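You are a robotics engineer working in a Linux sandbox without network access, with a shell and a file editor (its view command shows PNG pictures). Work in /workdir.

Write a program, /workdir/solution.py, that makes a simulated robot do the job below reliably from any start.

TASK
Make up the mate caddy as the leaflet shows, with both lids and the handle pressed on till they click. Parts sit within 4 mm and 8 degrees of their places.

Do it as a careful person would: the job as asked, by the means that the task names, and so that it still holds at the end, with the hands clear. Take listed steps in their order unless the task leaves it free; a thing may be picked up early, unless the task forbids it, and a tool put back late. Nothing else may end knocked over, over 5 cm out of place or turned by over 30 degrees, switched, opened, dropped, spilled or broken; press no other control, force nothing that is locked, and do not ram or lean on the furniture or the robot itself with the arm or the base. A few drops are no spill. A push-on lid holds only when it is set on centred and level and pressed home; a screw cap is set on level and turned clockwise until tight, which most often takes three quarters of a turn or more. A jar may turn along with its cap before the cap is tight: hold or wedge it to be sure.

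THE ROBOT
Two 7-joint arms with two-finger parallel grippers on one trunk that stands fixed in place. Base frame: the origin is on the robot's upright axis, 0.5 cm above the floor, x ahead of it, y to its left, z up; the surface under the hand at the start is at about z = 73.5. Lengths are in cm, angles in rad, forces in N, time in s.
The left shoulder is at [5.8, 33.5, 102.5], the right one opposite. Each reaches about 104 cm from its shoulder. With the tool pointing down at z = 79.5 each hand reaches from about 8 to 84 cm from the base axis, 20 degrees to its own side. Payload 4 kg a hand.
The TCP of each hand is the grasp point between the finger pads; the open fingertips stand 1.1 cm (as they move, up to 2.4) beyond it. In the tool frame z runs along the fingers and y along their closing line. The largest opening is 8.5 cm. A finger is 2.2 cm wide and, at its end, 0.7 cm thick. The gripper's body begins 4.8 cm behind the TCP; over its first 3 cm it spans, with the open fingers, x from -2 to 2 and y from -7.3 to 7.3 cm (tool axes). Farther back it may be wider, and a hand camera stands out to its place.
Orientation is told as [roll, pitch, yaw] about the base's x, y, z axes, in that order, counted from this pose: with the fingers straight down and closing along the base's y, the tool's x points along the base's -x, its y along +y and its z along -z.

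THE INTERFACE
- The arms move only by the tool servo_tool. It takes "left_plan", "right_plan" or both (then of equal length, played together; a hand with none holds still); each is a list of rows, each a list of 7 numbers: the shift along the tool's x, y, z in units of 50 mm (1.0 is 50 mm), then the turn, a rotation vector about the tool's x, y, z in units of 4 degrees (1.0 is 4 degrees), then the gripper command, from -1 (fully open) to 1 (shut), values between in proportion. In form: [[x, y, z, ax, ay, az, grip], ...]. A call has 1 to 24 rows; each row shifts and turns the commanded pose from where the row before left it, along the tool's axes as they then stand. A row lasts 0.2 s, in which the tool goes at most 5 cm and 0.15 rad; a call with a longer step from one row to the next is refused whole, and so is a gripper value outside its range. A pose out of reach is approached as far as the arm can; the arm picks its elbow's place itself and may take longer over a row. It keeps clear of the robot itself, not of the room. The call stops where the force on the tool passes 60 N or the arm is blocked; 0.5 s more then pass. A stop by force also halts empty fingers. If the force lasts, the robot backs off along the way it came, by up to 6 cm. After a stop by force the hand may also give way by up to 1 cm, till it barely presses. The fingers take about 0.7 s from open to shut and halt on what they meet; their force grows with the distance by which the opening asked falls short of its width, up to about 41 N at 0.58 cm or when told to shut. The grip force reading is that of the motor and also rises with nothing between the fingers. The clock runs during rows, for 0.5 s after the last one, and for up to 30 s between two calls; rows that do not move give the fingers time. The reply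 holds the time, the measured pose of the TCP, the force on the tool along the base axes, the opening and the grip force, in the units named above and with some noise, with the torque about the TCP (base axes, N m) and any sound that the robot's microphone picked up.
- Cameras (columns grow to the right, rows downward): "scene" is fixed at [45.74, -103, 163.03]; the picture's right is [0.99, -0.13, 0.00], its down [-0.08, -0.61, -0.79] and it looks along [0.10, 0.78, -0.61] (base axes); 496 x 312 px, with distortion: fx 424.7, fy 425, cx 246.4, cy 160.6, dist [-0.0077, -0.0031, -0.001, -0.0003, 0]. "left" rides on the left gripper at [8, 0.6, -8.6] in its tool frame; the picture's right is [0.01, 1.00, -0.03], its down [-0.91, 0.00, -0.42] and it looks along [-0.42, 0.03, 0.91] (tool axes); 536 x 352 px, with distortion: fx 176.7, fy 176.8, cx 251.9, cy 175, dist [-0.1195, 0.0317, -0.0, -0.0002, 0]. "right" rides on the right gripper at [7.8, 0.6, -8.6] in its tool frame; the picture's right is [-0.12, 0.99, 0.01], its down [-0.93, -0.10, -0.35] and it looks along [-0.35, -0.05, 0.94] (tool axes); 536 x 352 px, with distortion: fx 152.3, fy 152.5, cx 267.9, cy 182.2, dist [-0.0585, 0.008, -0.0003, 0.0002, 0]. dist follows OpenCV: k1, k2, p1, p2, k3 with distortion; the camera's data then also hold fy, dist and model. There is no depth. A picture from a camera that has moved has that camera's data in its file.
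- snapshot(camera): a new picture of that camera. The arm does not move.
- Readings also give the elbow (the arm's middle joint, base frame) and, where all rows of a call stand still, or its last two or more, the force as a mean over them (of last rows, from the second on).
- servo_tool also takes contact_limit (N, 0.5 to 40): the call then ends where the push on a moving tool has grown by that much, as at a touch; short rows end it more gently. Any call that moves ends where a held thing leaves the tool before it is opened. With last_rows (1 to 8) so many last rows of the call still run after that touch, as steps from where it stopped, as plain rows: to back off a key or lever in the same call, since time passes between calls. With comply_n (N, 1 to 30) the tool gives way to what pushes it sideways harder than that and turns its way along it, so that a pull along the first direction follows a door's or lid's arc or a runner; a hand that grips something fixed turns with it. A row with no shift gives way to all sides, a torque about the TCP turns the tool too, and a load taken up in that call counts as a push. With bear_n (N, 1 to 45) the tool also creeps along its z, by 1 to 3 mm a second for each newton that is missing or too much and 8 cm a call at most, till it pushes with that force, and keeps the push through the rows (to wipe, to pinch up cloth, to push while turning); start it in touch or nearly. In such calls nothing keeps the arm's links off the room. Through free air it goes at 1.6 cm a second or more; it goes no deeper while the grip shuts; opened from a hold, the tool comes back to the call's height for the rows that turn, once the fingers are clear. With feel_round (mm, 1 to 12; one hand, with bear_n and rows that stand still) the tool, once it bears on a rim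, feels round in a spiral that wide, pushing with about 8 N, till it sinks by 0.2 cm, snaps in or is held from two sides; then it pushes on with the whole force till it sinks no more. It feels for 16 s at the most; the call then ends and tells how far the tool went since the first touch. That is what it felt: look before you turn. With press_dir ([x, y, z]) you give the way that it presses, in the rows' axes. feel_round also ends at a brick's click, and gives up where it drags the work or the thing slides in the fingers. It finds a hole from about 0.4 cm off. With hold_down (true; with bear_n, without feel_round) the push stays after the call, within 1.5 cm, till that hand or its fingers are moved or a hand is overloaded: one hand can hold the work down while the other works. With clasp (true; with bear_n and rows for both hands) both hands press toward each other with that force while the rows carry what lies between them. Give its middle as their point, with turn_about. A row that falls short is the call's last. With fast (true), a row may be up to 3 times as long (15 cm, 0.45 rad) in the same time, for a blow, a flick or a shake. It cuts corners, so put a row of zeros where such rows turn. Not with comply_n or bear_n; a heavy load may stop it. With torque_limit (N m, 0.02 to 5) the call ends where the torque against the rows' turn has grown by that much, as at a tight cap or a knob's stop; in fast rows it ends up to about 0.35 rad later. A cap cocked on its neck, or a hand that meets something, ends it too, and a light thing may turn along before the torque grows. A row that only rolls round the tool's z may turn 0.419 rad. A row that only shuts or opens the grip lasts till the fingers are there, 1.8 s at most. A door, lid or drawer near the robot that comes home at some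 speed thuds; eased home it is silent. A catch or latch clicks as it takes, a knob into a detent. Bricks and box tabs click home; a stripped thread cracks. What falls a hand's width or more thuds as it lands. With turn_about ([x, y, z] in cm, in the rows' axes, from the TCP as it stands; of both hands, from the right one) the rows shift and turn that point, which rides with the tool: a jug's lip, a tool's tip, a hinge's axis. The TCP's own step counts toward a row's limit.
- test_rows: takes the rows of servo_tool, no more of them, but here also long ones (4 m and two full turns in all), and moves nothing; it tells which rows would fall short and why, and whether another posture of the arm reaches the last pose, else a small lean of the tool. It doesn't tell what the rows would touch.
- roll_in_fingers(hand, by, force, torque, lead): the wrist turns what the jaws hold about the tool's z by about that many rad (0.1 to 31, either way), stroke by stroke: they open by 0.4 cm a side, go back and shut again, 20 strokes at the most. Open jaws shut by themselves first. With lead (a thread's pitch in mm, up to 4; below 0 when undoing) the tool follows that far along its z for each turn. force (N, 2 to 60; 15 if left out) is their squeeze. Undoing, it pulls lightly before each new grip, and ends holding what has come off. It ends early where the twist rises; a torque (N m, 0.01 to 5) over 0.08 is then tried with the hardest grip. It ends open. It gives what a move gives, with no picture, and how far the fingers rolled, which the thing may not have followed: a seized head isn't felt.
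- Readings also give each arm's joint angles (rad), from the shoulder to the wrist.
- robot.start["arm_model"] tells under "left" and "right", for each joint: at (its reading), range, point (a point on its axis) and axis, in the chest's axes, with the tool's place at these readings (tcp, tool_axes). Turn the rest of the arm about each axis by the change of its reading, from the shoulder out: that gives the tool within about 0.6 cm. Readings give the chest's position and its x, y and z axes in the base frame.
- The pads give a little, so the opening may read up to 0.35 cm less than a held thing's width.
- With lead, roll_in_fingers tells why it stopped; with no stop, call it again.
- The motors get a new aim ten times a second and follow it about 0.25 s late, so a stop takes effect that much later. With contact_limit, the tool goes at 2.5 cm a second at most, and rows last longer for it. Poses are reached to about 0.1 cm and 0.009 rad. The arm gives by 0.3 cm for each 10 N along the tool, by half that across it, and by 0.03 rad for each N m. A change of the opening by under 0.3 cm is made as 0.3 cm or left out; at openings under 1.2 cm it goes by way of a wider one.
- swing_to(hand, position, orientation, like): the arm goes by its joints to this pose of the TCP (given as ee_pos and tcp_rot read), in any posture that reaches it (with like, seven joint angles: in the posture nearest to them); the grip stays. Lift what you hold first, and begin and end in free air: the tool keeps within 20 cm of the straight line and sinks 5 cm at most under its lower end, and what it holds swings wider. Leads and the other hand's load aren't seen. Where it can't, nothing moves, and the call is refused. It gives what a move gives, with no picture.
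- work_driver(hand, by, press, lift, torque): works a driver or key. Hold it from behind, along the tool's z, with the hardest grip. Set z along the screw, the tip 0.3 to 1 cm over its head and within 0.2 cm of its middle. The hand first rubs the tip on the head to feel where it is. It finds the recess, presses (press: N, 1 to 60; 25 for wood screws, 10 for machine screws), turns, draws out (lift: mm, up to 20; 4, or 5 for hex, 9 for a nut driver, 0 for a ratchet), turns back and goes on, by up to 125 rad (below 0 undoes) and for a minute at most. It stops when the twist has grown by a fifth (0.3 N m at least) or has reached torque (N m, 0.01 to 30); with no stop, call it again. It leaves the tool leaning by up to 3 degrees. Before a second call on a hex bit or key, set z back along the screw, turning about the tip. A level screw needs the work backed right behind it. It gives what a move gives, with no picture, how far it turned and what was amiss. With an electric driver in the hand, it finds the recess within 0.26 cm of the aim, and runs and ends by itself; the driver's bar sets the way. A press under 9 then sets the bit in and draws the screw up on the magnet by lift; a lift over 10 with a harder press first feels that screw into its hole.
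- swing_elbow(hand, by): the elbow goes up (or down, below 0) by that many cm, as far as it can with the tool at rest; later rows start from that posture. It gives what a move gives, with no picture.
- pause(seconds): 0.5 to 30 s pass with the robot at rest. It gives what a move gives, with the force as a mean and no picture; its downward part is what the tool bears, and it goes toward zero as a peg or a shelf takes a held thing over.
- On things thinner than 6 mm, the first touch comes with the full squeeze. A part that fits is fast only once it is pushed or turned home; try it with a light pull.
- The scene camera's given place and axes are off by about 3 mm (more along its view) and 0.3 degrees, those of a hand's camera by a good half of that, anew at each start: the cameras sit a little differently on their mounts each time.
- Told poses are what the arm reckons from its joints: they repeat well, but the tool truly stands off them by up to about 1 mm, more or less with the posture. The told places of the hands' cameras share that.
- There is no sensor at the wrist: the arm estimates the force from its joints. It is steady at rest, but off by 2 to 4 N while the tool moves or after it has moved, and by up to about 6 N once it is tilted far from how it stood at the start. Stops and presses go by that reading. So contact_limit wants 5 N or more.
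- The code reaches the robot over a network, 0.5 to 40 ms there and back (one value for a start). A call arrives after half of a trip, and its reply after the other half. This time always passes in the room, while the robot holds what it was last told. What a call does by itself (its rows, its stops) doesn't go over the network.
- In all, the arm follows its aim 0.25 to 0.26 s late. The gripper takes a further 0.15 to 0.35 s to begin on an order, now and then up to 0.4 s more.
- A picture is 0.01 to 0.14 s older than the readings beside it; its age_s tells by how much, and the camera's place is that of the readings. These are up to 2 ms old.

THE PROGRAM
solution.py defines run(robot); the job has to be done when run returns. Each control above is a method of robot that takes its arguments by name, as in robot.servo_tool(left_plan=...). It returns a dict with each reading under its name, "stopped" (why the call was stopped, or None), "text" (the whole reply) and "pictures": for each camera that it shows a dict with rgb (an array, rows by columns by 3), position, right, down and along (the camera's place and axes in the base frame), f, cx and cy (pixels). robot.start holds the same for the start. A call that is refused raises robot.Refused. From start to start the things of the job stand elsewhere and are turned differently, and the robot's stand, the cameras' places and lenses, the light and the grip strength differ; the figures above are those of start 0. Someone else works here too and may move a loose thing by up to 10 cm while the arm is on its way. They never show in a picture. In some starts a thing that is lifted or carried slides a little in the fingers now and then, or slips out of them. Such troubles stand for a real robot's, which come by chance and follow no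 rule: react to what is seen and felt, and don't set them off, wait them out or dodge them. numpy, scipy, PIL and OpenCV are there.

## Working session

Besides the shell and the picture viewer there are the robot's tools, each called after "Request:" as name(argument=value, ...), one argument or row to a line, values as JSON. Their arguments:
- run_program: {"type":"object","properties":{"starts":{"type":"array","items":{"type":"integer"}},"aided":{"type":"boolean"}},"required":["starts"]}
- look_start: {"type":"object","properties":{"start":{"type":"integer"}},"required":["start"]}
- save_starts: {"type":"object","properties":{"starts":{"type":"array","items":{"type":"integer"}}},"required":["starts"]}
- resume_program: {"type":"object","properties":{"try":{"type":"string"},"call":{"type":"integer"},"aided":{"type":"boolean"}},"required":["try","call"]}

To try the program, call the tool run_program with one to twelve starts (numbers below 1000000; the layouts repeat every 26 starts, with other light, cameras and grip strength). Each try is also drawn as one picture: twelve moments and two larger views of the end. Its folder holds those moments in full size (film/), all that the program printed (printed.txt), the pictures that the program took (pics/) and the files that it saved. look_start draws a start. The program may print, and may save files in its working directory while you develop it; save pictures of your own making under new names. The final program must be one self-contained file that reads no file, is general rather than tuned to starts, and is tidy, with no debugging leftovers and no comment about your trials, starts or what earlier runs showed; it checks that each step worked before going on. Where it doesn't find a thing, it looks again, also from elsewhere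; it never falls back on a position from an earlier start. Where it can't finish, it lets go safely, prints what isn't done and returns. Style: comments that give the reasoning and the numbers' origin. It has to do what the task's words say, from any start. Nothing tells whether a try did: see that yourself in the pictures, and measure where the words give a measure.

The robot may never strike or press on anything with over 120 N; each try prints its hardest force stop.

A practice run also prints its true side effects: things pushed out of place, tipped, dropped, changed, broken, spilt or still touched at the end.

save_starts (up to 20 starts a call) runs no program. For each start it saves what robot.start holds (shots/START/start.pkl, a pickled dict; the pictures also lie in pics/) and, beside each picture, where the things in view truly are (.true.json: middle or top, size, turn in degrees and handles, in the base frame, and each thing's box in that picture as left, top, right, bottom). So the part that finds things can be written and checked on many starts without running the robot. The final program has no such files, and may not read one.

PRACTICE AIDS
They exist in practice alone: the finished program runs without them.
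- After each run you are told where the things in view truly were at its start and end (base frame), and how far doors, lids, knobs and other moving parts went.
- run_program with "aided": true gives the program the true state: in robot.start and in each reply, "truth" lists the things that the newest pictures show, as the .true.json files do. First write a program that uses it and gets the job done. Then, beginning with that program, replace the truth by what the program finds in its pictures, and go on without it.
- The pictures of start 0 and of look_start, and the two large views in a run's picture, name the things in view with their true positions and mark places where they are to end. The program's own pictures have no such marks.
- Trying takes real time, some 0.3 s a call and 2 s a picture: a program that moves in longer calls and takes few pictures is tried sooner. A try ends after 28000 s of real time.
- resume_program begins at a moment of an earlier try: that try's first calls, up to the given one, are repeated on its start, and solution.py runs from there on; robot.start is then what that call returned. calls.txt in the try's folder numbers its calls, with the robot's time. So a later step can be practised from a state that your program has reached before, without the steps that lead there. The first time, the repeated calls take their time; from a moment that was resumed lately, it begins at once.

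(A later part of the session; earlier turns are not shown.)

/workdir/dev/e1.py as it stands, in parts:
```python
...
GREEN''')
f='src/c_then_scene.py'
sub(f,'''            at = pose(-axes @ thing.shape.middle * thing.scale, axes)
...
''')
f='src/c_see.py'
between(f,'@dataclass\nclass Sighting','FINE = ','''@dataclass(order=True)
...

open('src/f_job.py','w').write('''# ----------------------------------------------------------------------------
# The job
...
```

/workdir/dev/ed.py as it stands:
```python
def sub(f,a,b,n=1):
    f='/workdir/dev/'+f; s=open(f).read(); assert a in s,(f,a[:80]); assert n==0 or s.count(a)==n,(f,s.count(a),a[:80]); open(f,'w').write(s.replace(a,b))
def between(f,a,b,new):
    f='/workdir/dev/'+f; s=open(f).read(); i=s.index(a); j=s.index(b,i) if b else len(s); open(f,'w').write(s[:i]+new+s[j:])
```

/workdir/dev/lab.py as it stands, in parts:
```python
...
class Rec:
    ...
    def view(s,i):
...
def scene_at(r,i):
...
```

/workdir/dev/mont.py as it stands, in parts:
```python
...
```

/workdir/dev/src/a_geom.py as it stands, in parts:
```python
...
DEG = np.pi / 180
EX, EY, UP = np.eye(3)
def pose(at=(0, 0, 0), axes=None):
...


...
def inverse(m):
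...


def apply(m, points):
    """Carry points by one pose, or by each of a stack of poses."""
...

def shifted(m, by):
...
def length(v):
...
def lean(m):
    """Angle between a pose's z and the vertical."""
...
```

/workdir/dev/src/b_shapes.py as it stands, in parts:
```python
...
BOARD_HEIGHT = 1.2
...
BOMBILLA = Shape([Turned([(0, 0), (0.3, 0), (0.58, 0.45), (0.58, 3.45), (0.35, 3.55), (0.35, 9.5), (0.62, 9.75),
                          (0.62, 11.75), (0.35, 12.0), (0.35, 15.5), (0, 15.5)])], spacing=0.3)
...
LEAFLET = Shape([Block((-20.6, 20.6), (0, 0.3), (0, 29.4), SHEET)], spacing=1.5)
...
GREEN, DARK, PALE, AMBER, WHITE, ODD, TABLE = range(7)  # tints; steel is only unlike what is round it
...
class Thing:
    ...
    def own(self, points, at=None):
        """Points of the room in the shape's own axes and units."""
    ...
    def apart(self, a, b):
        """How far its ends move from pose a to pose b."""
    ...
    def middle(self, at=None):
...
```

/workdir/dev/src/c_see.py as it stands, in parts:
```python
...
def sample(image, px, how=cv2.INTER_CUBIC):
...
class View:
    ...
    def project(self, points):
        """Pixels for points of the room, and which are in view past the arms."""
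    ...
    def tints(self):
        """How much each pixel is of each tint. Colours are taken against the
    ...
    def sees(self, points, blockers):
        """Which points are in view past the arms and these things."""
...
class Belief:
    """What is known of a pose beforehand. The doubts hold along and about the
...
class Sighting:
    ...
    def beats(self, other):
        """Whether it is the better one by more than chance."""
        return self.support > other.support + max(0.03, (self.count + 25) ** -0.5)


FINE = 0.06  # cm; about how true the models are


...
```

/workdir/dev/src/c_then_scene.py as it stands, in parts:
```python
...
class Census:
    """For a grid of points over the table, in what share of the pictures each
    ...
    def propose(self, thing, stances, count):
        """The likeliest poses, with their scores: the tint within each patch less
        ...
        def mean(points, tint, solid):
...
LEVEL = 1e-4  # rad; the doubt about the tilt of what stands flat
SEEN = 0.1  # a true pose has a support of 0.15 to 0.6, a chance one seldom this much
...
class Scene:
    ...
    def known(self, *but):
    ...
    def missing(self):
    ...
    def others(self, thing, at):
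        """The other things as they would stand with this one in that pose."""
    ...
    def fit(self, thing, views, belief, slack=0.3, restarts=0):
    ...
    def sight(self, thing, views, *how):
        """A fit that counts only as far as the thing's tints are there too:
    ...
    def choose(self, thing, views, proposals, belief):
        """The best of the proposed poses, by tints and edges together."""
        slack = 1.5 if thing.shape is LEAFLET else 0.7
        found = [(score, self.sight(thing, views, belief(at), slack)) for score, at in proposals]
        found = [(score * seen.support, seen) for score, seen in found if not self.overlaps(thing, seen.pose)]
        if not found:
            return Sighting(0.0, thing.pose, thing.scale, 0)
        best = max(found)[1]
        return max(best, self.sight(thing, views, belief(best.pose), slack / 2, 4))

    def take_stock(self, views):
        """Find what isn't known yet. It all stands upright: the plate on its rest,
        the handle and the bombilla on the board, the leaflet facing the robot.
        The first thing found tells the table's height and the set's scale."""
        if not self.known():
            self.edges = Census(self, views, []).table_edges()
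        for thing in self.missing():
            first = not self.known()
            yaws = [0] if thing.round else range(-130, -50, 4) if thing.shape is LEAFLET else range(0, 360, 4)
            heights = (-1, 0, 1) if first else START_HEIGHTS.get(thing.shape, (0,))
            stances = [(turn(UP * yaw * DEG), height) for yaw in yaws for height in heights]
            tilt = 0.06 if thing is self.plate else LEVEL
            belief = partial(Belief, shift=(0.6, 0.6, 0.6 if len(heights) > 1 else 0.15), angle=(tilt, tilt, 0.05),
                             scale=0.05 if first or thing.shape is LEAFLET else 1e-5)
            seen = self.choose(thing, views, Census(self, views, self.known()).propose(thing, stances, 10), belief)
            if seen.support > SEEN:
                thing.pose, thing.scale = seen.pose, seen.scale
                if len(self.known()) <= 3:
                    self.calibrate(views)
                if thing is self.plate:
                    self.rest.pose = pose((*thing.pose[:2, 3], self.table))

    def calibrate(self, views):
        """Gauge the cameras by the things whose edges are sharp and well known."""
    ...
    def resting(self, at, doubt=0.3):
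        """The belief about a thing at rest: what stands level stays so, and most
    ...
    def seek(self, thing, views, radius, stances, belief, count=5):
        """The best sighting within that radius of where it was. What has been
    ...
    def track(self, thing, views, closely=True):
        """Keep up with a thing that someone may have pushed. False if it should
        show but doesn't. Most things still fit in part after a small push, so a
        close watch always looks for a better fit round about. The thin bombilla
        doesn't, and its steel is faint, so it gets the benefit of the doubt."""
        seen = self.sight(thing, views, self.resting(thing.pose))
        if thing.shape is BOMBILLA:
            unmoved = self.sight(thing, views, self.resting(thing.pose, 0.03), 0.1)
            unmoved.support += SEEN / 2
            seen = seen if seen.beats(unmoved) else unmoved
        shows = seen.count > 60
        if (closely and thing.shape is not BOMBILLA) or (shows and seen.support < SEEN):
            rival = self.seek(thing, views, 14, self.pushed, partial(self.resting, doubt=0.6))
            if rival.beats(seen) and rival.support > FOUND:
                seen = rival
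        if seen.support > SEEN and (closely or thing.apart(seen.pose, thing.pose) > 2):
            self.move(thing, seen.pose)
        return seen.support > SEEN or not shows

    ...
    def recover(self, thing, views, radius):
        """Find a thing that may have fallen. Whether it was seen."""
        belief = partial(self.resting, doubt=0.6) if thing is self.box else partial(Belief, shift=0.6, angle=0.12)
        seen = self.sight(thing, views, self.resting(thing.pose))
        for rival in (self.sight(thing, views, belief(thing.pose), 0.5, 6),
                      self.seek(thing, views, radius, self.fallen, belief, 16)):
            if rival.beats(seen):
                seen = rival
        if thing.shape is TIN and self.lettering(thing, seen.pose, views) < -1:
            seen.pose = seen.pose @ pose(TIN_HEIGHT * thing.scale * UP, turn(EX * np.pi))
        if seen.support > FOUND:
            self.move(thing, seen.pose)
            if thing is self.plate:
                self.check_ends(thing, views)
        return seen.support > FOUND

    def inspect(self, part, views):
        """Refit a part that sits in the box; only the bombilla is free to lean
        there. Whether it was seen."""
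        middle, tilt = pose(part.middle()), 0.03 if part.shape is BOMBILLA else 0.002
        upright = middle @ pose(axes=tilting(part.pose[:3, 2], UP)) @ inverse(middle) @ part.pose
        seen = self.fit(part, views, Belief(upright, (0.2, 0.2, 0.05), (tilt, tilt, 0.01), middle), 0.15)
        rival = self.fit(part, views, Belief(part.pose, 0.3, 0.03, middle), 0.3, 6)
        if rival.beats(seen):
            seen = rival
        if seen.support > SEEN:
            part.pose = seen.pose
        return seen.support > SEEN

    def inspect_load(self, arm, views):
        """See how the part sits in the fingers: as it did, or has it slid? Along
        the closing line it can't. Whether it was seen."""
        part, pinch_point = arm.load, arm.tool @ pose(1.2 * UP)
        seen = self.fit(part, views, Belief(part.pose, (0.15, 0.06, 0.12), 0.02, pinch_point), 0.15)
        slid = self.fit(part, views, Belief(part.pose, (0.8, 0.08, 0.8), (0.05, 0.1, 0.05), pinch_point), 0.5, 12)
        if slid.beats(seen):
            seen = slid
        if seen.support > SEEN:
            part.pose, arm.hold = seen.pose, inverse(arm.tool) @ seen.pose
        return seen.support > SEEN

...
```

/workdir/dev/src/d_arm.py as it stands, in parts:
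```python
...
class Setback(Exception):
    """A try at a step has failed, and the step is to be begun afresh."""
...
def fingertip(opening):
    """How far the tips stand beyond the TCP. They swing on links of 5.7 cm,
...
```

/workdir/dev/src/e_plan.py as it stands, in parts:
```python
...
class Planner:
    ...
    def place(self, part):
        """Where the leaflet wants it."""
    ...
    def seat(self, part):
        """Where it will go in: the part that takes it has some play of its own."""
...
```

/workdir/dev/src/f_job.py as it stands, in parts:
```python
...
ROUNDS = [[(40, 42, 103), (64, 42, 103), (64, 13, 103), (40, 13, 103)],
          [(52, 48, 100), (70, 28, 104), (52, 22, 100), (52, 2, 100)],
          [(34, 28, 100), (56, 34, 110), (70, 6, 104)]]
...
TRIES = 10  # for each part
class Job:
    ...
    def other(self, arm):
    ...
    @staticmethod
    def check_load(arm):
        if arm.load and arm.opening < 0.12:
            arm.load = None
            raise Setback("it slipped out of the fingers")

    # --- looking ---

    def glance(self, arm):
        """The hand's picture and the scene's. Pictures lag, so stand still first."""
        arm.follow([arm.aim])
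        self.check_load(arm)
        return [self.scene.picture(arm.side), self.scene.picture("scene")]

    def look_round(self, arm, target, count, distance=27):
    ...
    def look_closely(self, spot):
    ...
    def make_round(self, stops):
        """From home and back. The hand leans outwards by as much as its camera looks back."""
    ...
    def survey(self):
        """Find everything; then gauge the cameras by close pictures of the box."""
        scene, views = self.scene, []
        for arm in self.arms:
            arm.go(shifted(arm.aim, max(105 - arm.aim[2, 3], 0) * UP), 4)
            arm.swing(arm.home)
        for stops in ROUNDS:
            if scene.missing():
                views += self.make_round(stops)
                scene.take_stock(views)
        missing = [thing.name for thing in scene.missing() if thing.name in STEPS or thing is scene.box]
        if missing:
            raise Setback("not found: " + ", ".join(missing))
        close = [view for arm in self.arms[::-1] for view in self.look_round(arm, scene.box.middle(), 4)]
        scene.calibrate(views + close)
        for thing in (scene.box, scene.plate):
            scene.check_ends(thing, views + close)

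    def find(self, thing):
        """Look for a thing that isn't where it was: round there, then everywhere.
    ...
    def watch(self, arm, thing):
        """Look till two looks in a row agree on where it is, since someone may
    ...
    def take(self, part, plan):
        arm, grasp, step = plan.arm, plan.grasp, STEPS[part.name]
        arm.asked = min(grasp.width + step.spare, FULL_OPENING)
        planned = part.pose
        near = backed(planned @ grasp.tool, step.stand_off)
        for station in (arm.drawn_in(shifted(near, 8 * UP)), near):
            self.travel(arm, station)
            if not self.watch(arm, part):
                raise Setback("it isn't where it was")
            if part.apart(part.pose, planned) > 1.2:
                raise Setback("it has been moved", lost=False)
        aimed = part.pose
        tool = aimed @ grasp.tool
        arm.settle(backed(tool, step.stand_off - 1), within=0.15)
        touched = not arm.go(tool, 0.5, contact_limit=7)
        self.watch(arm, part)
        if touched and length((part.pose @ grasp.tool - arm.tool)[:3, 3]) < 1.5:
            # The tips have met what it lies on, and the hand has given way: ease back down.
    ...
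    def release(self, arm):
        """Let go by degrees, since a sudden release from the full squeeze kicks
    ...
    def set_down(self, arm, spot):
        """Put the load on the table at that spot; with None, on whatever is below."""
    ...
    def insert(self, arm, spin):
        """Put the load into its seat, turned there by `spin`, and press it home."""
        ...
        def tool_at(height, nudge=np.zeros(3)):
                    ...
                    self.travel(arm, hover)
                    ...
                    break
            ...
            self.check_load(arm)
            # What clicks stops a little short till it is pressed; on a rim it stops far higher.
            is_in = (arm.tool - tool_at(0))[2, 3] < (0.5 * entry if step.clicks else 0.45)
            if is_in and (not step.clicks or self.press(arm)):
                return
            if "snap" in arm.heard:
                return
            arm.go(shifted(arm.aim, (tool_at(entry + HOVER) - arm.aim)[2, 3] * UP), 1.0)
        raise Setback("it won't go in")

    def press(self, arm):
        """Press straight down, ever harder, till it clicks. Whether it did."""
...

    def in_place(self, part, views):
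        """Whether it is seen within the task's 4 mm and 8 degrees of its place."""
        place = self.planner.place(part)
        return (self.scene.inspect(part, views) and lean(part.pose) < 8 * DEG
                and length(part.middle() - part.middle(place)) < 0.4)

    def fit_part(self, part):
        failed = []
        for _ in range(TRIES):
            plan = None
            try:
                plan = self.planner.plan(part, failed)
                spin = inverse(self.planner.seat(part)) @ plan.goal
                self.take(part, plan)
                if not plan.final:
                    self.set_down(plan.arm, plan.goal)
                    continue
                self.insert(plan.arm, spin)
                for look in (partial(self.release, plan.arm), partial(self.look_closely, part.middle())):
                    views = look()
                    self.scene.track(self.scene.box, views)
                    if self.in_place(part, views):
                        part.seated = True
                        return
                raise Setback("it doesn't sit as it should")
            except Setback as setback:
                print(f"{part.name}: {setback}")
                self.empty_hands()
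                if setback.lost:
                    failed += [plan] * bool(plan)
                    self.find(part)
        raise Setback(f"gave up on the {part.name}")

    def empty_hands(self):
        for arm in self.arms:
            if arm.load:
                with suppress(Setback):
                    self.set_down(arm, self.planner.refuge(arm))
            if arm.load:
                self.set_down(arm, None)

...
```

View /tmp/a.png

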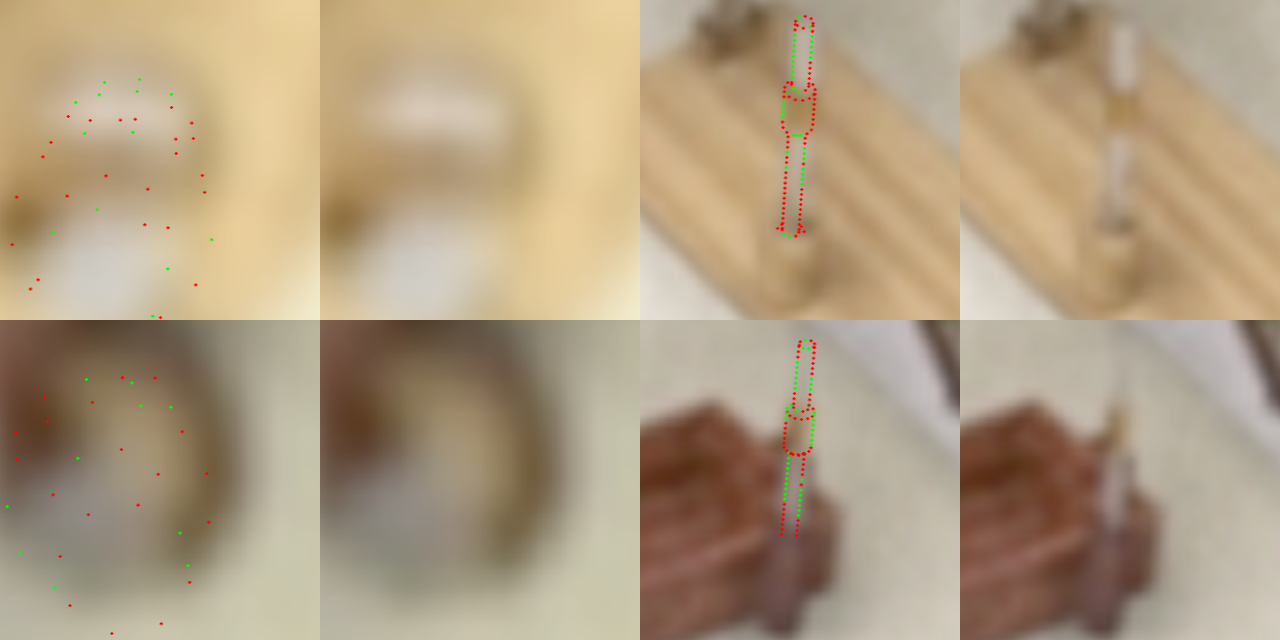

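```bash
cd /workdir; f(){ n=$(grep -n "won't go in" $1 | head -1 | cut -d: -f1); s=$(head -$n $1 | grep -n '== take' | tail -1 | cut -d: -f1); sed -n "$s,${n}p" $1 | grep -v 'track .* mate caddy\| n=1 ' | sed 's/ q \[[^]]*\]//; s/  */ /g' | cut -c1-150 | head -$2; }; f runs/022_start18/printed.txt 32; echo; f runs/022_start22/printed.txt 26
```

```text
== take bombilla
 #634 735.0 servo_t r n=5 [72.29, -14.39, 103.9] F [-1.3, 1.7, 0.5] w 3.16 
 track [229] bombilla: 0.22(149)/0.26 d 0.07 err [0.18 0.17 0.08] lean 0.9/0 cpu 0.0
 #638 737.7 servo_t r n=5 [72.4, -14.36, 95.88] F [-0.1, 0.4, 1.5] w 3.16 
 track [231] bombilla: 0.29(184)/0.33 d 0.04 err [0.2 0.15 0.08] lean 0.8/0 cpu 0.0
 #642 739.8 servo_t r n=2 [72.41, -14.38, 94.84] F [0.1, 0.0, 0.6] w 3.16 
 #643 743.1 servo_t r n=14 cont=7 [73.37, -13.54, 87.96] F [-1.6, 0.6, -0.6] w 3.16 
 track [233] bombilla: 0.32(199)/0.36 d 0.04 err [0.18 0.14 0.08] lean 0.9/0 cpu 0.0
 #649 749.2 servo_t r n=10 [73.36, -13.54, 94.5] F [-1.6, 1.3, -0.7] w 0.8 
 load [235] bombilla: UNSEEN 0.10(164)/0.16 d 0.00 err [0.08 0.21 3.65] lean 0.9/0 BIGERR cpu 0.2
== insert bombilla
 #653 751.3 servo_t r n=3 [73.39, -13.47, 96.85] F [-0.9, 0.9, 0.2] w 0.8 
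 load [237] bombilla: 0.08(170)/0.18 d 2.17 err [0.48 0.61 3.19] lean 10.8/1 BIGERR cpu 0.2
 #657 754.6 servo_t r n=3 [72.31, -14.64, 94.68] F [-1.8, 0.4, 0.0] w 0.8 
 load [239] bombilla: 0.15(144)/0.18 d 0.16 err [0.41 0.61 3.27] lean 0.9/6 BIGERR cpu 0.2
 #664 760.5 servo_t r n=17 cont=8 [72.37, -14.68, 93.42] F [-1.6, 1.1, 0.6] w 0.8 stopped in row 5 (right hand): TOUCH
 #665 761.5 servo_t r n=2 [72.37, -14.72, 94.69] F [0.0, 1.3, -1.0] w 0.8 
 #667 767.5 servo_t l n=24 [58.09, 17.43, 99.67] F [-0.7, -1.6, 1.7] w 8.53 
 #668 770.4 servo_t l n=8 [69.67, 1.63, 95.99] F [0.0, -1.3, 1.1] w 8.53 
 #671 777.3 servo_t l n=24 [34.5, 49.22, 97.61] F [-1.5, -1.1, 0.5] w 8.53 
 #672 779.7 servo_t l n=8 [22.9, 64.95, 101.36] F [1.1, 0.4, 0.6] w 8.53 
 #673 780.4 swing_t l n=0 [22.99, 64.98, 101.48] F [-0.1, -0.5, 1.7] w 8.53 
 load [242] bombilla: UNSEEN 0.10(278)/0.12 d 0.00 err [0.48 0.68 3.3 ] lean 0.4/4 BIGERR cpu 0.3
 #679 786.4 servo_t r n=17 cont=8 [72.28, -14.98, 92.93] F [-0.7, 2.0, -0.2] w 0.8 stopped in row 6 (right hand): TOUCH
 #680 787.4 servo_t r n=2 [72.22, -14.93, 94.78] F [-0.6, 0.7, -0.1] w 0.8 
 load [244] bombilla: 0.14(140)/0.15 d 0.12 err [0.55 0.76 3.3 ] lean 0.7/4 BIGERR cpu 0.2
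 #687 795.3 servo_t r n=17 cont=8 [72.09, -15.24, 92.93] F [-1.1, 0.8, -0.9] w 0.8 stopped in row 7 (right hand): TOUCH
 #688 796.2 servo_t r n=2 [72.01, -15.3, 94.87] F [-0.5, 0.9, -1.6] w 0.8 
 load [246] bombilla: 0.15(141)/0.17 d 0.16 err [0.51 0.71 3.23] lean 0.9/4 BIGERR cpu 0.2
 MOVED mate caddy box [64.2, -8.6, 77.5] -2.0 0 -> [64.2, -8.9, 77.5] -3.0 0
 #696 803.1 servo_t r n=17 cont=8 [71.83, -15.77, 93.02] F [-0.6, 1.2, -0.5] w 0.8 stopped in row 6 (right hand): TOUCH
 #697 804.0 servo_t r n=2 [71.75, -15.86, 94.82] F [-0.7, 1.0, -1.1] w 0.8 

== take bombilla
 #123 240.5 servo_t r n=4 [76.08, -9.16, 102.02] F [-0.9, 0.3, 0.0] w 3.0 
 track [39] bombilla: 0.16(135)/0.21 d 0.07 err [-0.02 0.06 -0.01] lean 0.5/0 cpu 0.0
 #127 242.9 servo_t r n=4 [76.15, -9.19, 94.06] F [-0.9, 0.9, 1.4] w 2.96 
 track [41] bombilla: 0.19(134)/0.25 d 0.11 err [ 0. 0.01 -0.01] lean 0.6/0 cpu 0.0
 #131 244.8 servo_t r n=2 [76.53, -9.09, 93.13] F [-0.7, 0.1, 1.1] w 2.96 
 #132 248.2 servo_t r n=14 cont=7 [78.5, -7.8, 86.55] F [-0.5, 1.2, 0.6] w 2.96 
 track [43] bombilla: 0.20(108)/0.23 d 0.04 err [-0.01 0.01 -0.01] lean 0.5/0 cpu 0.0
 #138 253.8 servo_t r n=9 [78.47, -7.78, 92.59] F [0.1, -1.2, -0.1] w 1.18 
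 load [45] bombilla: 0.27(144)/0.27 d 0.13 err [-0.01 0.01 -0.01] lean 0.9/1 cpu 0.2
== insert bombilla
 #142 255.9 servo_t r n=3 [78.44, -7.59, 94.92] F [0.2, -0.6, 0.1] w 1.18 
 load [47] bombilla: 0.25(142)/0.26 d 0.03 err [ 0.03 -0.02 0.02] lean 0.1/0 cpu 0.2
 #146 258.9 servo_t r n=3 [78.46, -7.73, 92.34] F [0.5, -1.4, 0.4] w 1.18 
 load [49] bombilla: 0.25(144)/0.27 d 0.13 err [ 0.04 -0.04 -0. ] lean 0.7/1 cpu 0.2
 #151 263.8 servo_t r n=15 cont=8 [78.59, -7.69, 89.79] F [0.8, -0.1, 0.3] w 0.7 stopped in row 9 (right hand): TOUCH
 #152 264.9 servo_t r n=3 [78.42, -7.64, 92.43] F [-0.5, 1.7, -0.7] w 0.7 
 #154 271.0 servo_t l n=24 [58.73, 18.2, 98.22] F [-0.9, 2.7, -0.7] w 8.51 
 #155 273.6 servo_t l n=7 [69.12, 4.59, 95.14] F [-2.2, 1.1, -0.4] w 8.51 
 #158 280.5 servo_t l n=24 [33.49, 51.33, 96.66] F [-0.1, 1.1, -0.4] w 8.51 
 #159 282.4 servo_t l n=7 [23.01, 65.01, 101.37] F [-0.1, 0.1, -0.3] w 8.51 
 #160 283.2 swing_t l n=0 [23.03, 64.96, 101.45] F [0.2, -0.1, -0.9] w 8.51 
 load [52] bombilla: 0.15(184)/0.20 d 0.10 err [0.04 0.02 3.27] lean 0.6/0 BIGERR cpu 0.3
 #165 288.7 servo_t r n=15 cont=8 [78.31, -7.55, 89.79] F [0.5, -0.5, 1.6] w 0.7 stopped in row 9 (right hand): TOUCH
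 #166 289.9 servo_t r n=3 [78.3, -7.49, 92.41] F [0.0, 0.5, -0.1] w 0.7 
 load [54] bombilla: 0.21(111)/0.24 d 0.08 err [0.02 0. 3.2 ] lean 0.4/1 BIGERR cpu 0.2
```

```bash
cd /workdir/dev; python - <<'E'
from ed import *
sub('src/c_then_scene.py','''            unmoved = self.sight(thing, views, self.resting(thing.pose, 0.03), 0.1)
            unmoved.support += SEEN / 2
''','''            unmoved = self.fit(thing, views, self.resting(thing.pose, 0.03), 0.1)
            unmoved.support += SEEN / 3
''')
sub('src/c_then_scene.py','''            tilt = 0.06 if thing is self.plate else LEVEL
            belief = partial(Belief, shift=(0.6, 0.6, 0.6 if len(heights) > 1 else 0.15), angle=(tilt, tilt, 0.05),
                             scale=0.05 if first or thing.shape is LEAFLET else 1e-5)
''','''            if first or thing.shape is LEAFLET:
                belief = partial(Belief, shift=(0.6, 0.6, 0.6 if first else 0.15), angle=(LEVEL, LEVEL, 0.05), scale=0.05)
            elif thing is self.plate:  # it may have slid off one rib
                belief = partial(Belief, shift=0.6, angle=0.06)
            else:
                belief = partial(self.resting, doubt=0.6)
''')
sub('src/f_job.py','''    def check_load(arm):
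        if arm.load and arm.opening < 0.12:
            arm.load = None
            raise Setback("it slipped out of the fingers")
''','''    def check_load(arm):
        """What the opening tells. If it is that of the bombilla's stem, then the
        thicker grip is below the fingertips, wherever it was taken."""
        part = arm.load
        if part and arm.opening < 0.12:
            arm.load = None
            raise Setback("it slipped out of the fingers")
        if part and part.shape is BOMBILLA and arm.opening < part.scale:
            tips = part.own(apply(arm.tool, fingertip(arm.opening) * UP))[2]
            if 8 < tips < 11.5:
                arm.hold = arm.hold @ pose((tips - 12.8) * part.scale * UP)
                part.pose = arm.tool @ arm.hold
''')
sub('src/f_job.py','''            if not self.watch(arm, part):
                raise Setback("it isn't where it was")
''','''            if not self.watch(arm, part) and station is near:
                raise Setback("it isn't where it was")
''')
sub('src/f_job.py','''            # What clicks stops a little short till it is pressed; on a rim it stops far higher.
            is_in = (arm.tool - tool_at(0))[2, 3] < (0.5 * entry if step.clicks else 0.45)
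            if is_in and (not step.clicks or self.press(arm)):
                return
            if "snap" in arm.heard:
                return
''','''            # What clicks stops a little short till it is pressed, and the bombilla's
            # height in the fingers is hard to see; on a rim they stop far higher.
            short = (arm.tool - tool_at(0))[2, 3]
            is_in = short < (0.5 * entry if step.clicks or part.shape is BOMBILLA else 0.45)
            if "snap" in arm.heard or (is_in and (not step.clicks or self.press(arm))):
                part.pose = shifted(part.pose, (self.planner.seat(part) - part.pose)[2, 3] * UP)
                return
''')
between('src/f_job.py','    def in_place(','    def empty_hands','''    def in_place(self, part, views):
        """Whether it is seen within the task's 4 mm and 8 degrees of its place."""
        return (self.scene.inspect(part, views) and lean(part.pose) < 8 * DEG
                and length(part.middle() - part.middle(self.planner.place(part))) < 0.4)

    def check(self, part, views, fussy):
        """See that a part sits right, in doubt from close by. The bombilla needs
        that anyway: it may have tipped against its tube, which only shows from the
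        side and takes up nearly all of the 4 mm."""
        self.scene.track(self.scene.box, views)
        if part.shape is BOMBILLA or not self.in_place(part, views):
            views = self.look_closely(part.middle())
            self.scene.track(self.scene.box, views)
            if not self.in_place(part, views):
                raise Setback("it doesn't sit as it should")
        if fussy and part.shape is BOMBILLA and part.apart(part.pose, self.planner.place(part)) > 0.5:
            raise Setback("it leans in its tube", lost=False)

    def fit_part(self, part):
        failed = []
        for attempt in range(TRIES):
            plan = None
            try:
                plan = self.planner.plan(part, failed)
                spin = inverse(self.planner.seat(part)) @ plan.goal
                self.take(part, plan)
                if not plan.final:
                    self.set_down(plan.arm, plan.goal)
                    continue
                self.insert(plan.arm, spin)
                self.check(part, self.release(plan.arm), attempt < 3)
                part.seated = True
                return
            except Setback as setback:
                print(f"{part.name}: {setback}")
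                self.empty_hands()
                if setback.lost:
                    failed += [plan] * bool(plan)
                    self.find(part)
        raise Setback(f"gave up on the {part.name}")

''')
E
cat > t15.py <<'E'
from lab import *
# replay of the survey on logs
D=sorted([d for p in sys.argv[2:] for d in glob.glob(f'/workdir/runs/{p}*')])[int(sys.argv[1])::2]
for d in D:
    r=Rec(d); S=Scene(r.link,r.arms); S.cameras=r.cams; V=[r.view(i) for i in range(1,10)]; sup={}
    f=S.choose
    def g(t,*a): s=f(t,*a); sup[t.name]=s.support; return s
    S.choose=g; S.take_stock(V); V+=[r.view(i) for i in range(10,18)]; S.calibrate(V); T=r.L[17]['T']
    print(d[14:],' '.join(f'{sup[n]:.2f}'+('' if n in('leaflet','parts board') else ':MISSING' if t.pose is None else f':{e:.2f}' if (e:=length(t.middle()-T[n]["centre"]))>.17 else '') for n,t in S.things.items()),flush=True)
E
export OMP_NUM_THREADS=1 OPENBLAS_NUM_THREADS=1; (python t15.py 0 019 020 021 > /tmp/o0 2>&1 & python t15.py 1 019 020 021 > /tmp/o1 2>&1; wait); cat /tmp/o0 /tmp/o1
```

```text
019_start16 0.50 0.21 0.45 0.31 0.52 0.49 0.28:0.28 0.45 0.28 0.44 0.21
019_start28 0.47 0.16 0.43:0.21 0.33 0.59 0.44 0.32:0.22 0.55 0.43 0.38 0.22
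020_start0 0.45 0.25 0.48 0.34 0.58 0.46 0.35:0.20 0.46 0.53 0.46 0.27
020_start10 0.29 0.23 0.47 0.30 0.42 0.47 0.33:0.19 0.43:0.17 0.40 0.41 0.27
020_start12 0.47 0.22 0.45 0.37 0.43 0.41 0.28:0.20 0.40 0.41:0.20 0.47 0.13
020_start3 0.37 0.25 0.38 0.29 0.58 0.48 0.30:0.21 0.35 0.48:0.22 0.45 0.23
020_start5 0.52 0.27 0.54 0.38 0.59 0.41 0.37 0.47 0.40 0.50 0.24
020_start7 0.27 0.23 0.41 0.35 0.32 0.41 0.28 0.46 0.44 0.35 0.25
021_start13 0.36 0.30 0.46 0.32 0.54 0.43 0.31 0.51 0.46 0.42 0.27
021_start15 0.44 0.24 0.44 0.30 0.60 0.39 0.28 0.44 0.39 0.40 0.21
021_start19 0.44 0.20 0.44 0.34 0.52 0.39 0.21 0.49 0.42:0.20 0.42 0.21
021_start21 0.50 0.18 0.37 0.34 0.58 0.52 0.32 0.43 0.52 0.45 0.22
021_start23 0.41 0.20 0.37 0.30 0.43 0.46 0.29 0.44 0.43 0.30 0.17
021_start25 0.53:0.19 0.23:0.20 0.45 0.35 0.48 0.41 0.32:0.30 0.45:0.20 0.40 0.47:0.24 0.20:0.19
019_start17 0.37 0.26 0.46 0.33 0.56 0.48 0.28 0.45 0.53 0.43:0.17 0.24
019_start8 0.42 0.23 0.38 0.37 0.54 0.42 0.26 0.55 0.40 0.44 0.23
020_start1 0.49 0.24 0.40 0.26 0.56 0.44 0.28 0.41 0.51:0.21 0.37:0.17 0.20
020_start11 0.30:0.19 0.24 0.49:0.18 0.27 0.56 0.51:0.23 0.29:0.37 0.52 0.41:0.22 0.42 0.29
020_start2 0.49 0.16 0.40 0.30 0.56 0.41 0.28:0.21 0.46 0.51 0.39 0.24
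020_start4 0.36 0.23 0.43 0.33 0.64 0.42 0.32:0.21 0.43 0.56 0.38 0.26
020_start6 0.48 0.24 0.47 0.36 0.54 0.46 0.32 0.46 0.47:0.21 0.46 0.13
020_start9 0.38 0.21 0.47 0.37 0.58 0.44 0.38:0.17 0.44 0.41 0.46 0.20
021_start14 0.44 0.24 0.42 0.31 0.61 0.50 0.31 0.47:0.19 0.43:0.25 0.42:0.18 0.27
021_start18 0.31 0.23 0.43 0.32 0.43 0.45:0.19 0.40:0.22 0.46 0.55 0.43 0.19
021_start20 0.38 0.25 0.39 0.35 0.47 0.46 0.29 0.44 0.47:0.22 0.44 0.23
021_start22 0.54 0.22 0.40 0.38 0.51 0.44 0.25:0.19 0.43:0.22 0.46 0.40 0.27:0.45
021_start24 0.49 0.26 0.46 0.32 0.55 0.42 0.33 0.54 0.45 0.41 0.25
021_start26 0.36 0.22 0.37 0.35 0.60 0.46 0.32:0.17 0.44 0.60:0.22 0.42 0.19
```

```bash
cd /workdir; for d in 020_start11 022_start11 021_start25 022_start22; do echo $d; grep stock runs/$d/printed.txt | grep -v 'leaflet' | sed 's/ *stock //; s/ lean.*//; s/  */ /g' | tr '\n' ';'; echo; done
```

```text
020_start11
yerba tin err [ 0.12 0.12 -0.09];mate caddy box err [ 0.12 0.01 -0.1 ];mate gourd err [ 0.16 0.08 -0.01];parts board err [ 0.17 0.32 -0.08];well plate err [0.21 0.09 0.02];sugar tin err [ 0.12 0.23 -0.27];yerba tin lid err [ 0.1 0.1 -0.05];sugar tin lid err [0.11 0.01 0.2 ];caddy handle err [ 0.07 -0.03 -0.01];bombilla err [0.11 0.04 0.05];
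022_start11
yerba tin err [ 0.12 0.12 -0.1 ];mate caddy box err [ 0.13 0. -0.13];mate gourd err [ 0.16 0.09 -0.03];parts board err [ 0.08 0.05 -0.09];well plate err [0.2 0.09 0.01];sugar tin err [ 0.14 0.23 -0.27];yerba tin lid err [ 0.1 0.09 -0.07];sugar tin lid err [ 0.1 -0. 0.18];caddy handle err [ 0.08 -0.04 -0.03];bombilla err [ 0.12 0.01 -0.01];
021_start25
yerba tin err [ 0.04 0.12 -0.13];mate caddy box err [ 0.09 0.07 -0.17];mate gourd err [ 0.06 0.07 -0.12];parts board at [ 66.25 -55.59 76. ];well plate err [ 0.06 0.12 -0.1 ];sugar tin err [ 0.18 0.18 -0.14];yerba tin lid err [ 0.06 0.05 -0.19];sugar tin lid err [ 0.01 0.1 -0.03];caddy handle err [ 0.03 0.1 -0.22];bombilla err [ 0.09 0.01 -0.17];
022_start22
yerba tin err [0.02 0.08 0.03];mate caddy box err [ 0.01 0.03 -0.06];mate gourd err [0.03 0.07 0.07];parts board at [ 62.25 -47.92 76.56];well plate err [ 0.03 0.06 -0.01];sugar tin err [ 0.12 0.19 -0.07];yerba tin lid err [-0.01 0.06 -0.31];sugar tin lid err [-0. 0.03 0.07];caddy handle err [-0.12 0.09 -0.03];bombilla err [-0.14 0.04 0.32];
```

```bash
cd /workdir/dev; cat > t16.py <<'E'
from lab import *
D=sorted([d for p in sys.argv[2:] for d in glob.glob(f'/workdir/runs/{p}*')])[int(sys.argv[1])::2]
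for d in D:
    r=Rec(d); S=scene_at(r,18); V=[r.view(i) for i in range(1,10)]; t=S.things['bombilla']; t.pose=None; T=r.L[17]['T']['bombilla']['centre']
    P=Census(S,V,S.known()).propose(t,[(np.eye(3),BOARD_HEIGHT)],10); out=[]
    for sc,at in P[:4]:
        s=S.fit(t,V,S.resting(at,.6),.7); pts=apply(s.pose,t.patches[0].solid*t.scale)
        x=np.concatenate([sample(v.tints[AMBER],v.project(pts)[0][None])[0][v.sees(pts,S.others(t,s.pose))] for v in V])
        out.append(f'{sc:.2f} e{length(t.middle(at)-T):.1f}>{length(t.middle(s.pose)-T):.2f} s{s.support:.2f} a{x.mean():.2f}')
    print(d[18:],' | '.join(out),flush=True)
E
export OMP_NUM_THREADS=1 OPENBLAS_NUM_THREADS=1; (python t16.py 0 019 020 021 > /tmp/o0 2>&1 & python t16.py 1 019 020 021 > /tmp/o1 2>&1; wait); cat /tmp/o0 /tmp/o1
```

```text
start16 0.23 e0.2>0.09 s0.23 a0.43 | 0.12 e93.7>94.42 s0.08 a-0.00 | 0.09 e91.5>91.60 s0.05 a-0.00 | 0.08 e100.9>104.17 s0.06 a0.16
start28 0.20 e0.1>0.02 s0.22 a0.30 | 0.10 e2.2>0.03 s0.21 a0.30 | 0.07 e62.2>62.40 s0.03 a0.29 | 0.07 e54.6>53.50 s0.02 a0.08
start0 0.27 e0.3>0.08 s0.28 a0.56
start10 0.26 e0.3>0.13 s0.31 a0.34
start12 0.30 e0.1>0.09 s0.14 a0.57 | 0.15 e95.7>94.51 s0.06 a0.95 | 0.14 e96.4>95.26 s0.09 a0.91 | 0.14 e93.8>93.67 s0.09 a0.78
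start3 0.24 e0.2>0.12 s0.24 a0.47 | 0.15 e90.6>90.19 s0.01 a0.26 | 0.10 e5.2>4.69 s0.04 a0.10 | 0.10 e92.8>92.80 s0.02 a0.00
start5 0.34 e0.5>0.10 s0.22 a0.81
start7 0.26 e0.1>0.11 s0.28 a0.56 | 0.15 e106.9>106.51 s0.03 a0.66 | 0.15 e107.4>107.33 s0.04 a0.61 | 0.14 e105.9>105.46 s0.04 a0.38
start13 0.30 e0.2>0.08 s0.26 a0.78 | 0.13 e11.2>10.33 s0.09 a0.22 | 0.13 e13.4>13.11 s0.19 a0.09 | 0.12 e18.7>18.14 s0.03 a0.17
start15 0.35 e0.4>0.16 s0.21 a0.59
start19 0.24 e0.3>0.09 s0.20 a0.59 | 0.11 e44.6>44.25 s0.03 a0.19 | 0.11 e41.6>40.86 s0.00 a0.38 | 0.10 e29.4>29.02 s0.02 a0.46
start21 0.37 e0.2>0.12 s0.21 a0.75
start23 0.29 e0.4>0.13 s0.13 a0.50 | 0.11 e17.3>18.67 s0.10 a0.00
start25 0.30 e0.5>0.23 s0.21 a0.62 | 0.13 e101.7>100.78 s0.03 a0.49 | 0.12 e100.3>99.11 s0.06 a0.44 | 0.12 e2.3>0.22 s0.21 a0.62
start17 0.30 e0.3>0.12 s0.24 a0.73 | 0.12 e46.5>47.60 s0.05 a0.13 | 0.11 e43.5>43.24 s0.04 a0.26 | 0.11 e51.4>51.90 s0.09 a0.00
start8 0.29 e0.4>0.03 s0.22 a0.60 | 0.15 e39.3>38.51 s0.11 a-0.00 | 0.12 e49.7>49.66 s0.04 a0.18 | 0.11 e100.0>100.30 s0.01 a0.27
start1 0.25 e0.2>0.03 s0.21 a0.55 | 0.15 e38.2>38.11 s0.03 a0.45 | 0.15 e17.0>18.75 s0.25 a-0.01 | 0.14 e40.5>40.08 s0.02 a0.45
start11 0.33 e0.2>0.16 s0.28 a0.52
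start2 0.25 e0.2>0.10 s0.25 a0.52 | 0.11 e17.3>17.62 s0.03 a0.19 | 0.10 e1.9>0.09 s0.25 a0.52
start4 0.29 e0.1>0.13 s0.26 a0.62 | 0.11 e70.4>69.88 s0.03 a0.17
start6 0.20 e0.3>0.14 s0.13 a0.41 | 0.09 e31.1>31.16 s0.02 a0.14 | 0.08 e110.0>110.75 s0.04 a0.03 | 0.07 e30.4>30.56 s0.02 a0.14
start9 0.30 e0.1>0.10 s0.19 a0.80 | 0.16 e65.5>65.96 s0.05 a0.55 | 0.15 e94.3>93.10 s0.09 a0.37 | 0.14 e80.1>79.17 s0.01 a0.54
start14 0.30 e0.2>0.09 s0.27 a0.59 | 0.15 e84.8>84.12 s0.03 a0.49 | 0.14 e39.2>38.98 s0.01 a0.29 | 0.14 e104.4>104.88 s0.05 a0.06
start18 0.43 e0.2>0.12 s0.20 a0.74
start20 0.29 e0.2>0.04 s0.23 a0.52 | 0.11 e99.5>100.12 s0.01 a0.38 | 0.10 e48.7>49.17 s0.07 a0.14
start22 0.26 e0.2>0.18 s0.28 a0.67 | 0.09 e4.8>4.00 s0.02 a0.34
start24 0.27 e0.1>0.13 s0.30 a0.64 | 0.13 e30.2>29.86 s0.01 a0.44 | 0.12 e31.5>32.17 s0.01 a0.32 | 0.12 e12.6>13.23 s0.05 a-0.00
start26 0.34 e0.2>0.08 s0.21 a0.71 | 0.13 e33.6>34.96 s0.04 a0.24
```

```bash
cd /workdir/dev; python - <<'E'
from ed import *
sub('src/c_then_scene.py','''        return max(best, self.sight(thing, views, belief(best.pose), slack / 2, 4))
''','''        return best.or_better(self.sight(thing, views, belief(best.pose), slack / 2, 4))
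''')
sub('src/c_see.py','''        return self.support > other.support + max(0.03, (self.count + 25) ** -0.5)
''','''        return self.support > other.support + max(0.03, (self.count + 25) ** -0.5)

    def or_better(self, rival):
        return rival if rival.beats(self) else self
''')
sub('src/c_then_scene.py','''            seen = seen if seen.beats(unmoved) else unmoved
''','''            seen = unmoved.or_better(seen)
''')
sub('src/c_then_scene.py','''        for rival in (self.sight(thing, views, belief(thing.pose), 0.5, 6),
                      self.seek(thing, views, radius, self.fallen, belief, 16)):
            if rival.beats(seen):
                seen = rival
''','''        seen = seen.or_better(self.sight(thing, views, belief(thing.pose), 0.5, 6))
        seen = seen.or_better(self.seek(thing, views, radius, self.fallen, belief, 16))
''')
sub('src/c_then_scene.py','''        rival = self.fit(part, views, Belief(part.pose, 0.3, 0.03, middle), 0.3, 6)
        if rival.beats(seen):
            seen = rival
''','''        seen = seen.or_better(self.fit(part, views, Belief(part.pose, 0.3, 0.03, middle), 0.3, 6))
''')
sub('src/c_then_scene.py','''        if slid.beats(seen):
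            seen = slid
''','''        seen = seen.or_better(slid)
''')
sub('src/c_then_scene.py','''    def take_stock(self, views):
        """Find what isn't known yet. It all stands upright: the plate on its rest,
        the handle and the bombilla on the board, the leaflet facing the robot.
        The first thing found tells the table's height and the set's scale."""''','''    def take_stock(self, views, least):
        """Find what isn't known yet, with at least that support. It all stands
        upright: the plate on its rest, the handle and the bombilla on the board,
        the leaflet facing the robot. The first thing found tells the table's
        height and the set's scale."""''')
sub('src/c_then_scene.py','''            if seen.support > SEEN:
                thing.pose, thing.scale = seen.pose, seen.scale''','''            if seen.support > least:
                thing.pose, thing.scale = seen.pose, seen.scale''')
sub('src/f_job.py','''        for stops in ROUNDS:
            if scene.missing():
                views += self.make_round(stops)
                scene.take_stock(views)
''','''        for count, stops in enumerate(ROUNDS, 1):
            if scene.missing():
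                views += self.make_round(stops)
                scene.take_stock(views, SEEN / np.sqrt(count))  # with more pictures, less is left to chance
''')
E
grep -n 'MEDDLE drop\|RECOVER\|^[a-z].*: \|PLAN' ../runs/021_start19/printed.txt | tail -22 | cut -c1-170;  python v4.py 320 "021_start19:sugar tin:70,71,72,73" "021_start20:sugar tin lid:112,113,114,115" "021_start26:sugar tin lid:100,101,102,103" "021_start22:bombilla:178,179,180,181"
```

```text
134:      RECOVER [43] yerba tin: 0.02(563)/0.52 d 20.70 err [0.01 0.03 0.09] lean 90.3/90 cpu 1.9
143:      RECOVER [47] yerba tin: 0.48(477)/0.49 d 0.08 err [0.01 0.05 0.03] lean 90.1/90 cpu 1.6
144:PLAN yerba tin left [1.0, 0.52, 3.14] lean 33 60 cost 4.76 final True  cpu 0.2
187:PLAN sugar tin left [0.0, 0.0] lean 0 0 cost 0.15 final True  cpu 0.1
207:MEDDLE drop sugar tin height 2.1 box [ 14.43 -14.74   6.08]
212:sugar tin: it slipped out of the fingers
221:      RECOVER [73] sugar tin: UNSEEN 0.02(526)/0.11 d 0.00 err [-4.88 -7.8   8.08] lean 0.3/90 BIGERR cpu 1.4
244:      RECOVER [82] sugar tin: UNSEEN 0.02(915)/0.11 d 0.00 err [-4.88 -7.8   8.08] lean 0.3/90 BIGERR cpu 4.4
267:      RECOVER [91] sugar tin: 0.01(881)/0.32 d 66.67 err [-21.43 -70.27  10.29] lean 116.4/90 BIGERR cpu 3.9
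275:      RECOVER [95] sugar tin: UNSEEN 0.00(342)/0.07 d 0.00 err [-21.43 -70.27  10.29] lean 116.4/90 BIGERR cpu 1.2
295:      RECOVER [102] sugar tin: 0.02(612)/0.17 d 45.72 err [ 34.68 -24.69   4.6 ] lean 128.2/90 BIGERR cpu 3.7
304:      RECOVER [106] sugar tin: 0.17(116)/0.20 d 0.05 err [ 34.67 -24.68   4.63] lean 128.1/90 BIGERR cpu 1.4
305:sugar tin: no hand can get at it
315:      RECOVER [110] sugar tin: 0.18(106)/0.26 d 0.13 err [ 34.64 -24.61   4.69] lean 127.8/90 BIGERR cpu 1.3
316:sugar tin: no hand can get at it
327:      RECOVER [114] sugar tin: 0.19(104)/0.24 d 0.20 err [ 34.62 -24.46   4.69] lean 127.9/90 BIGERR cpu 1.3
328:sugar tin: no hand can get at it
338:      RECOVER [118] sugar tin: 0.09(77)/0.25 d 0.43 err [ 34.48 -24.61   4.98] lean 129.2/90 BIGERR cpu 1.3
339:sugar tin: no hand can get at it
349:      RECOVER [122] sugar tin: UNSEEN 0.06(110)/0.18 d 0.00 err [ 34.48 -24.61   4.98] lean 129.2/90 BIGERR cpu 1.4
373:      RECOVER [131] sugar tin: 0.06(191)/0.30 d 1.85 err [ 33.76 -22.96   5.31] lean 125.6/90 BIGERR cpu 3.8
382:      RECOVER [135] sugar tin: 0.31(99)/0.41 d 0.45 err [ 33.77 -22.54   5.2 ] lean 126.3/90 BIGERR cpu 1.3
```

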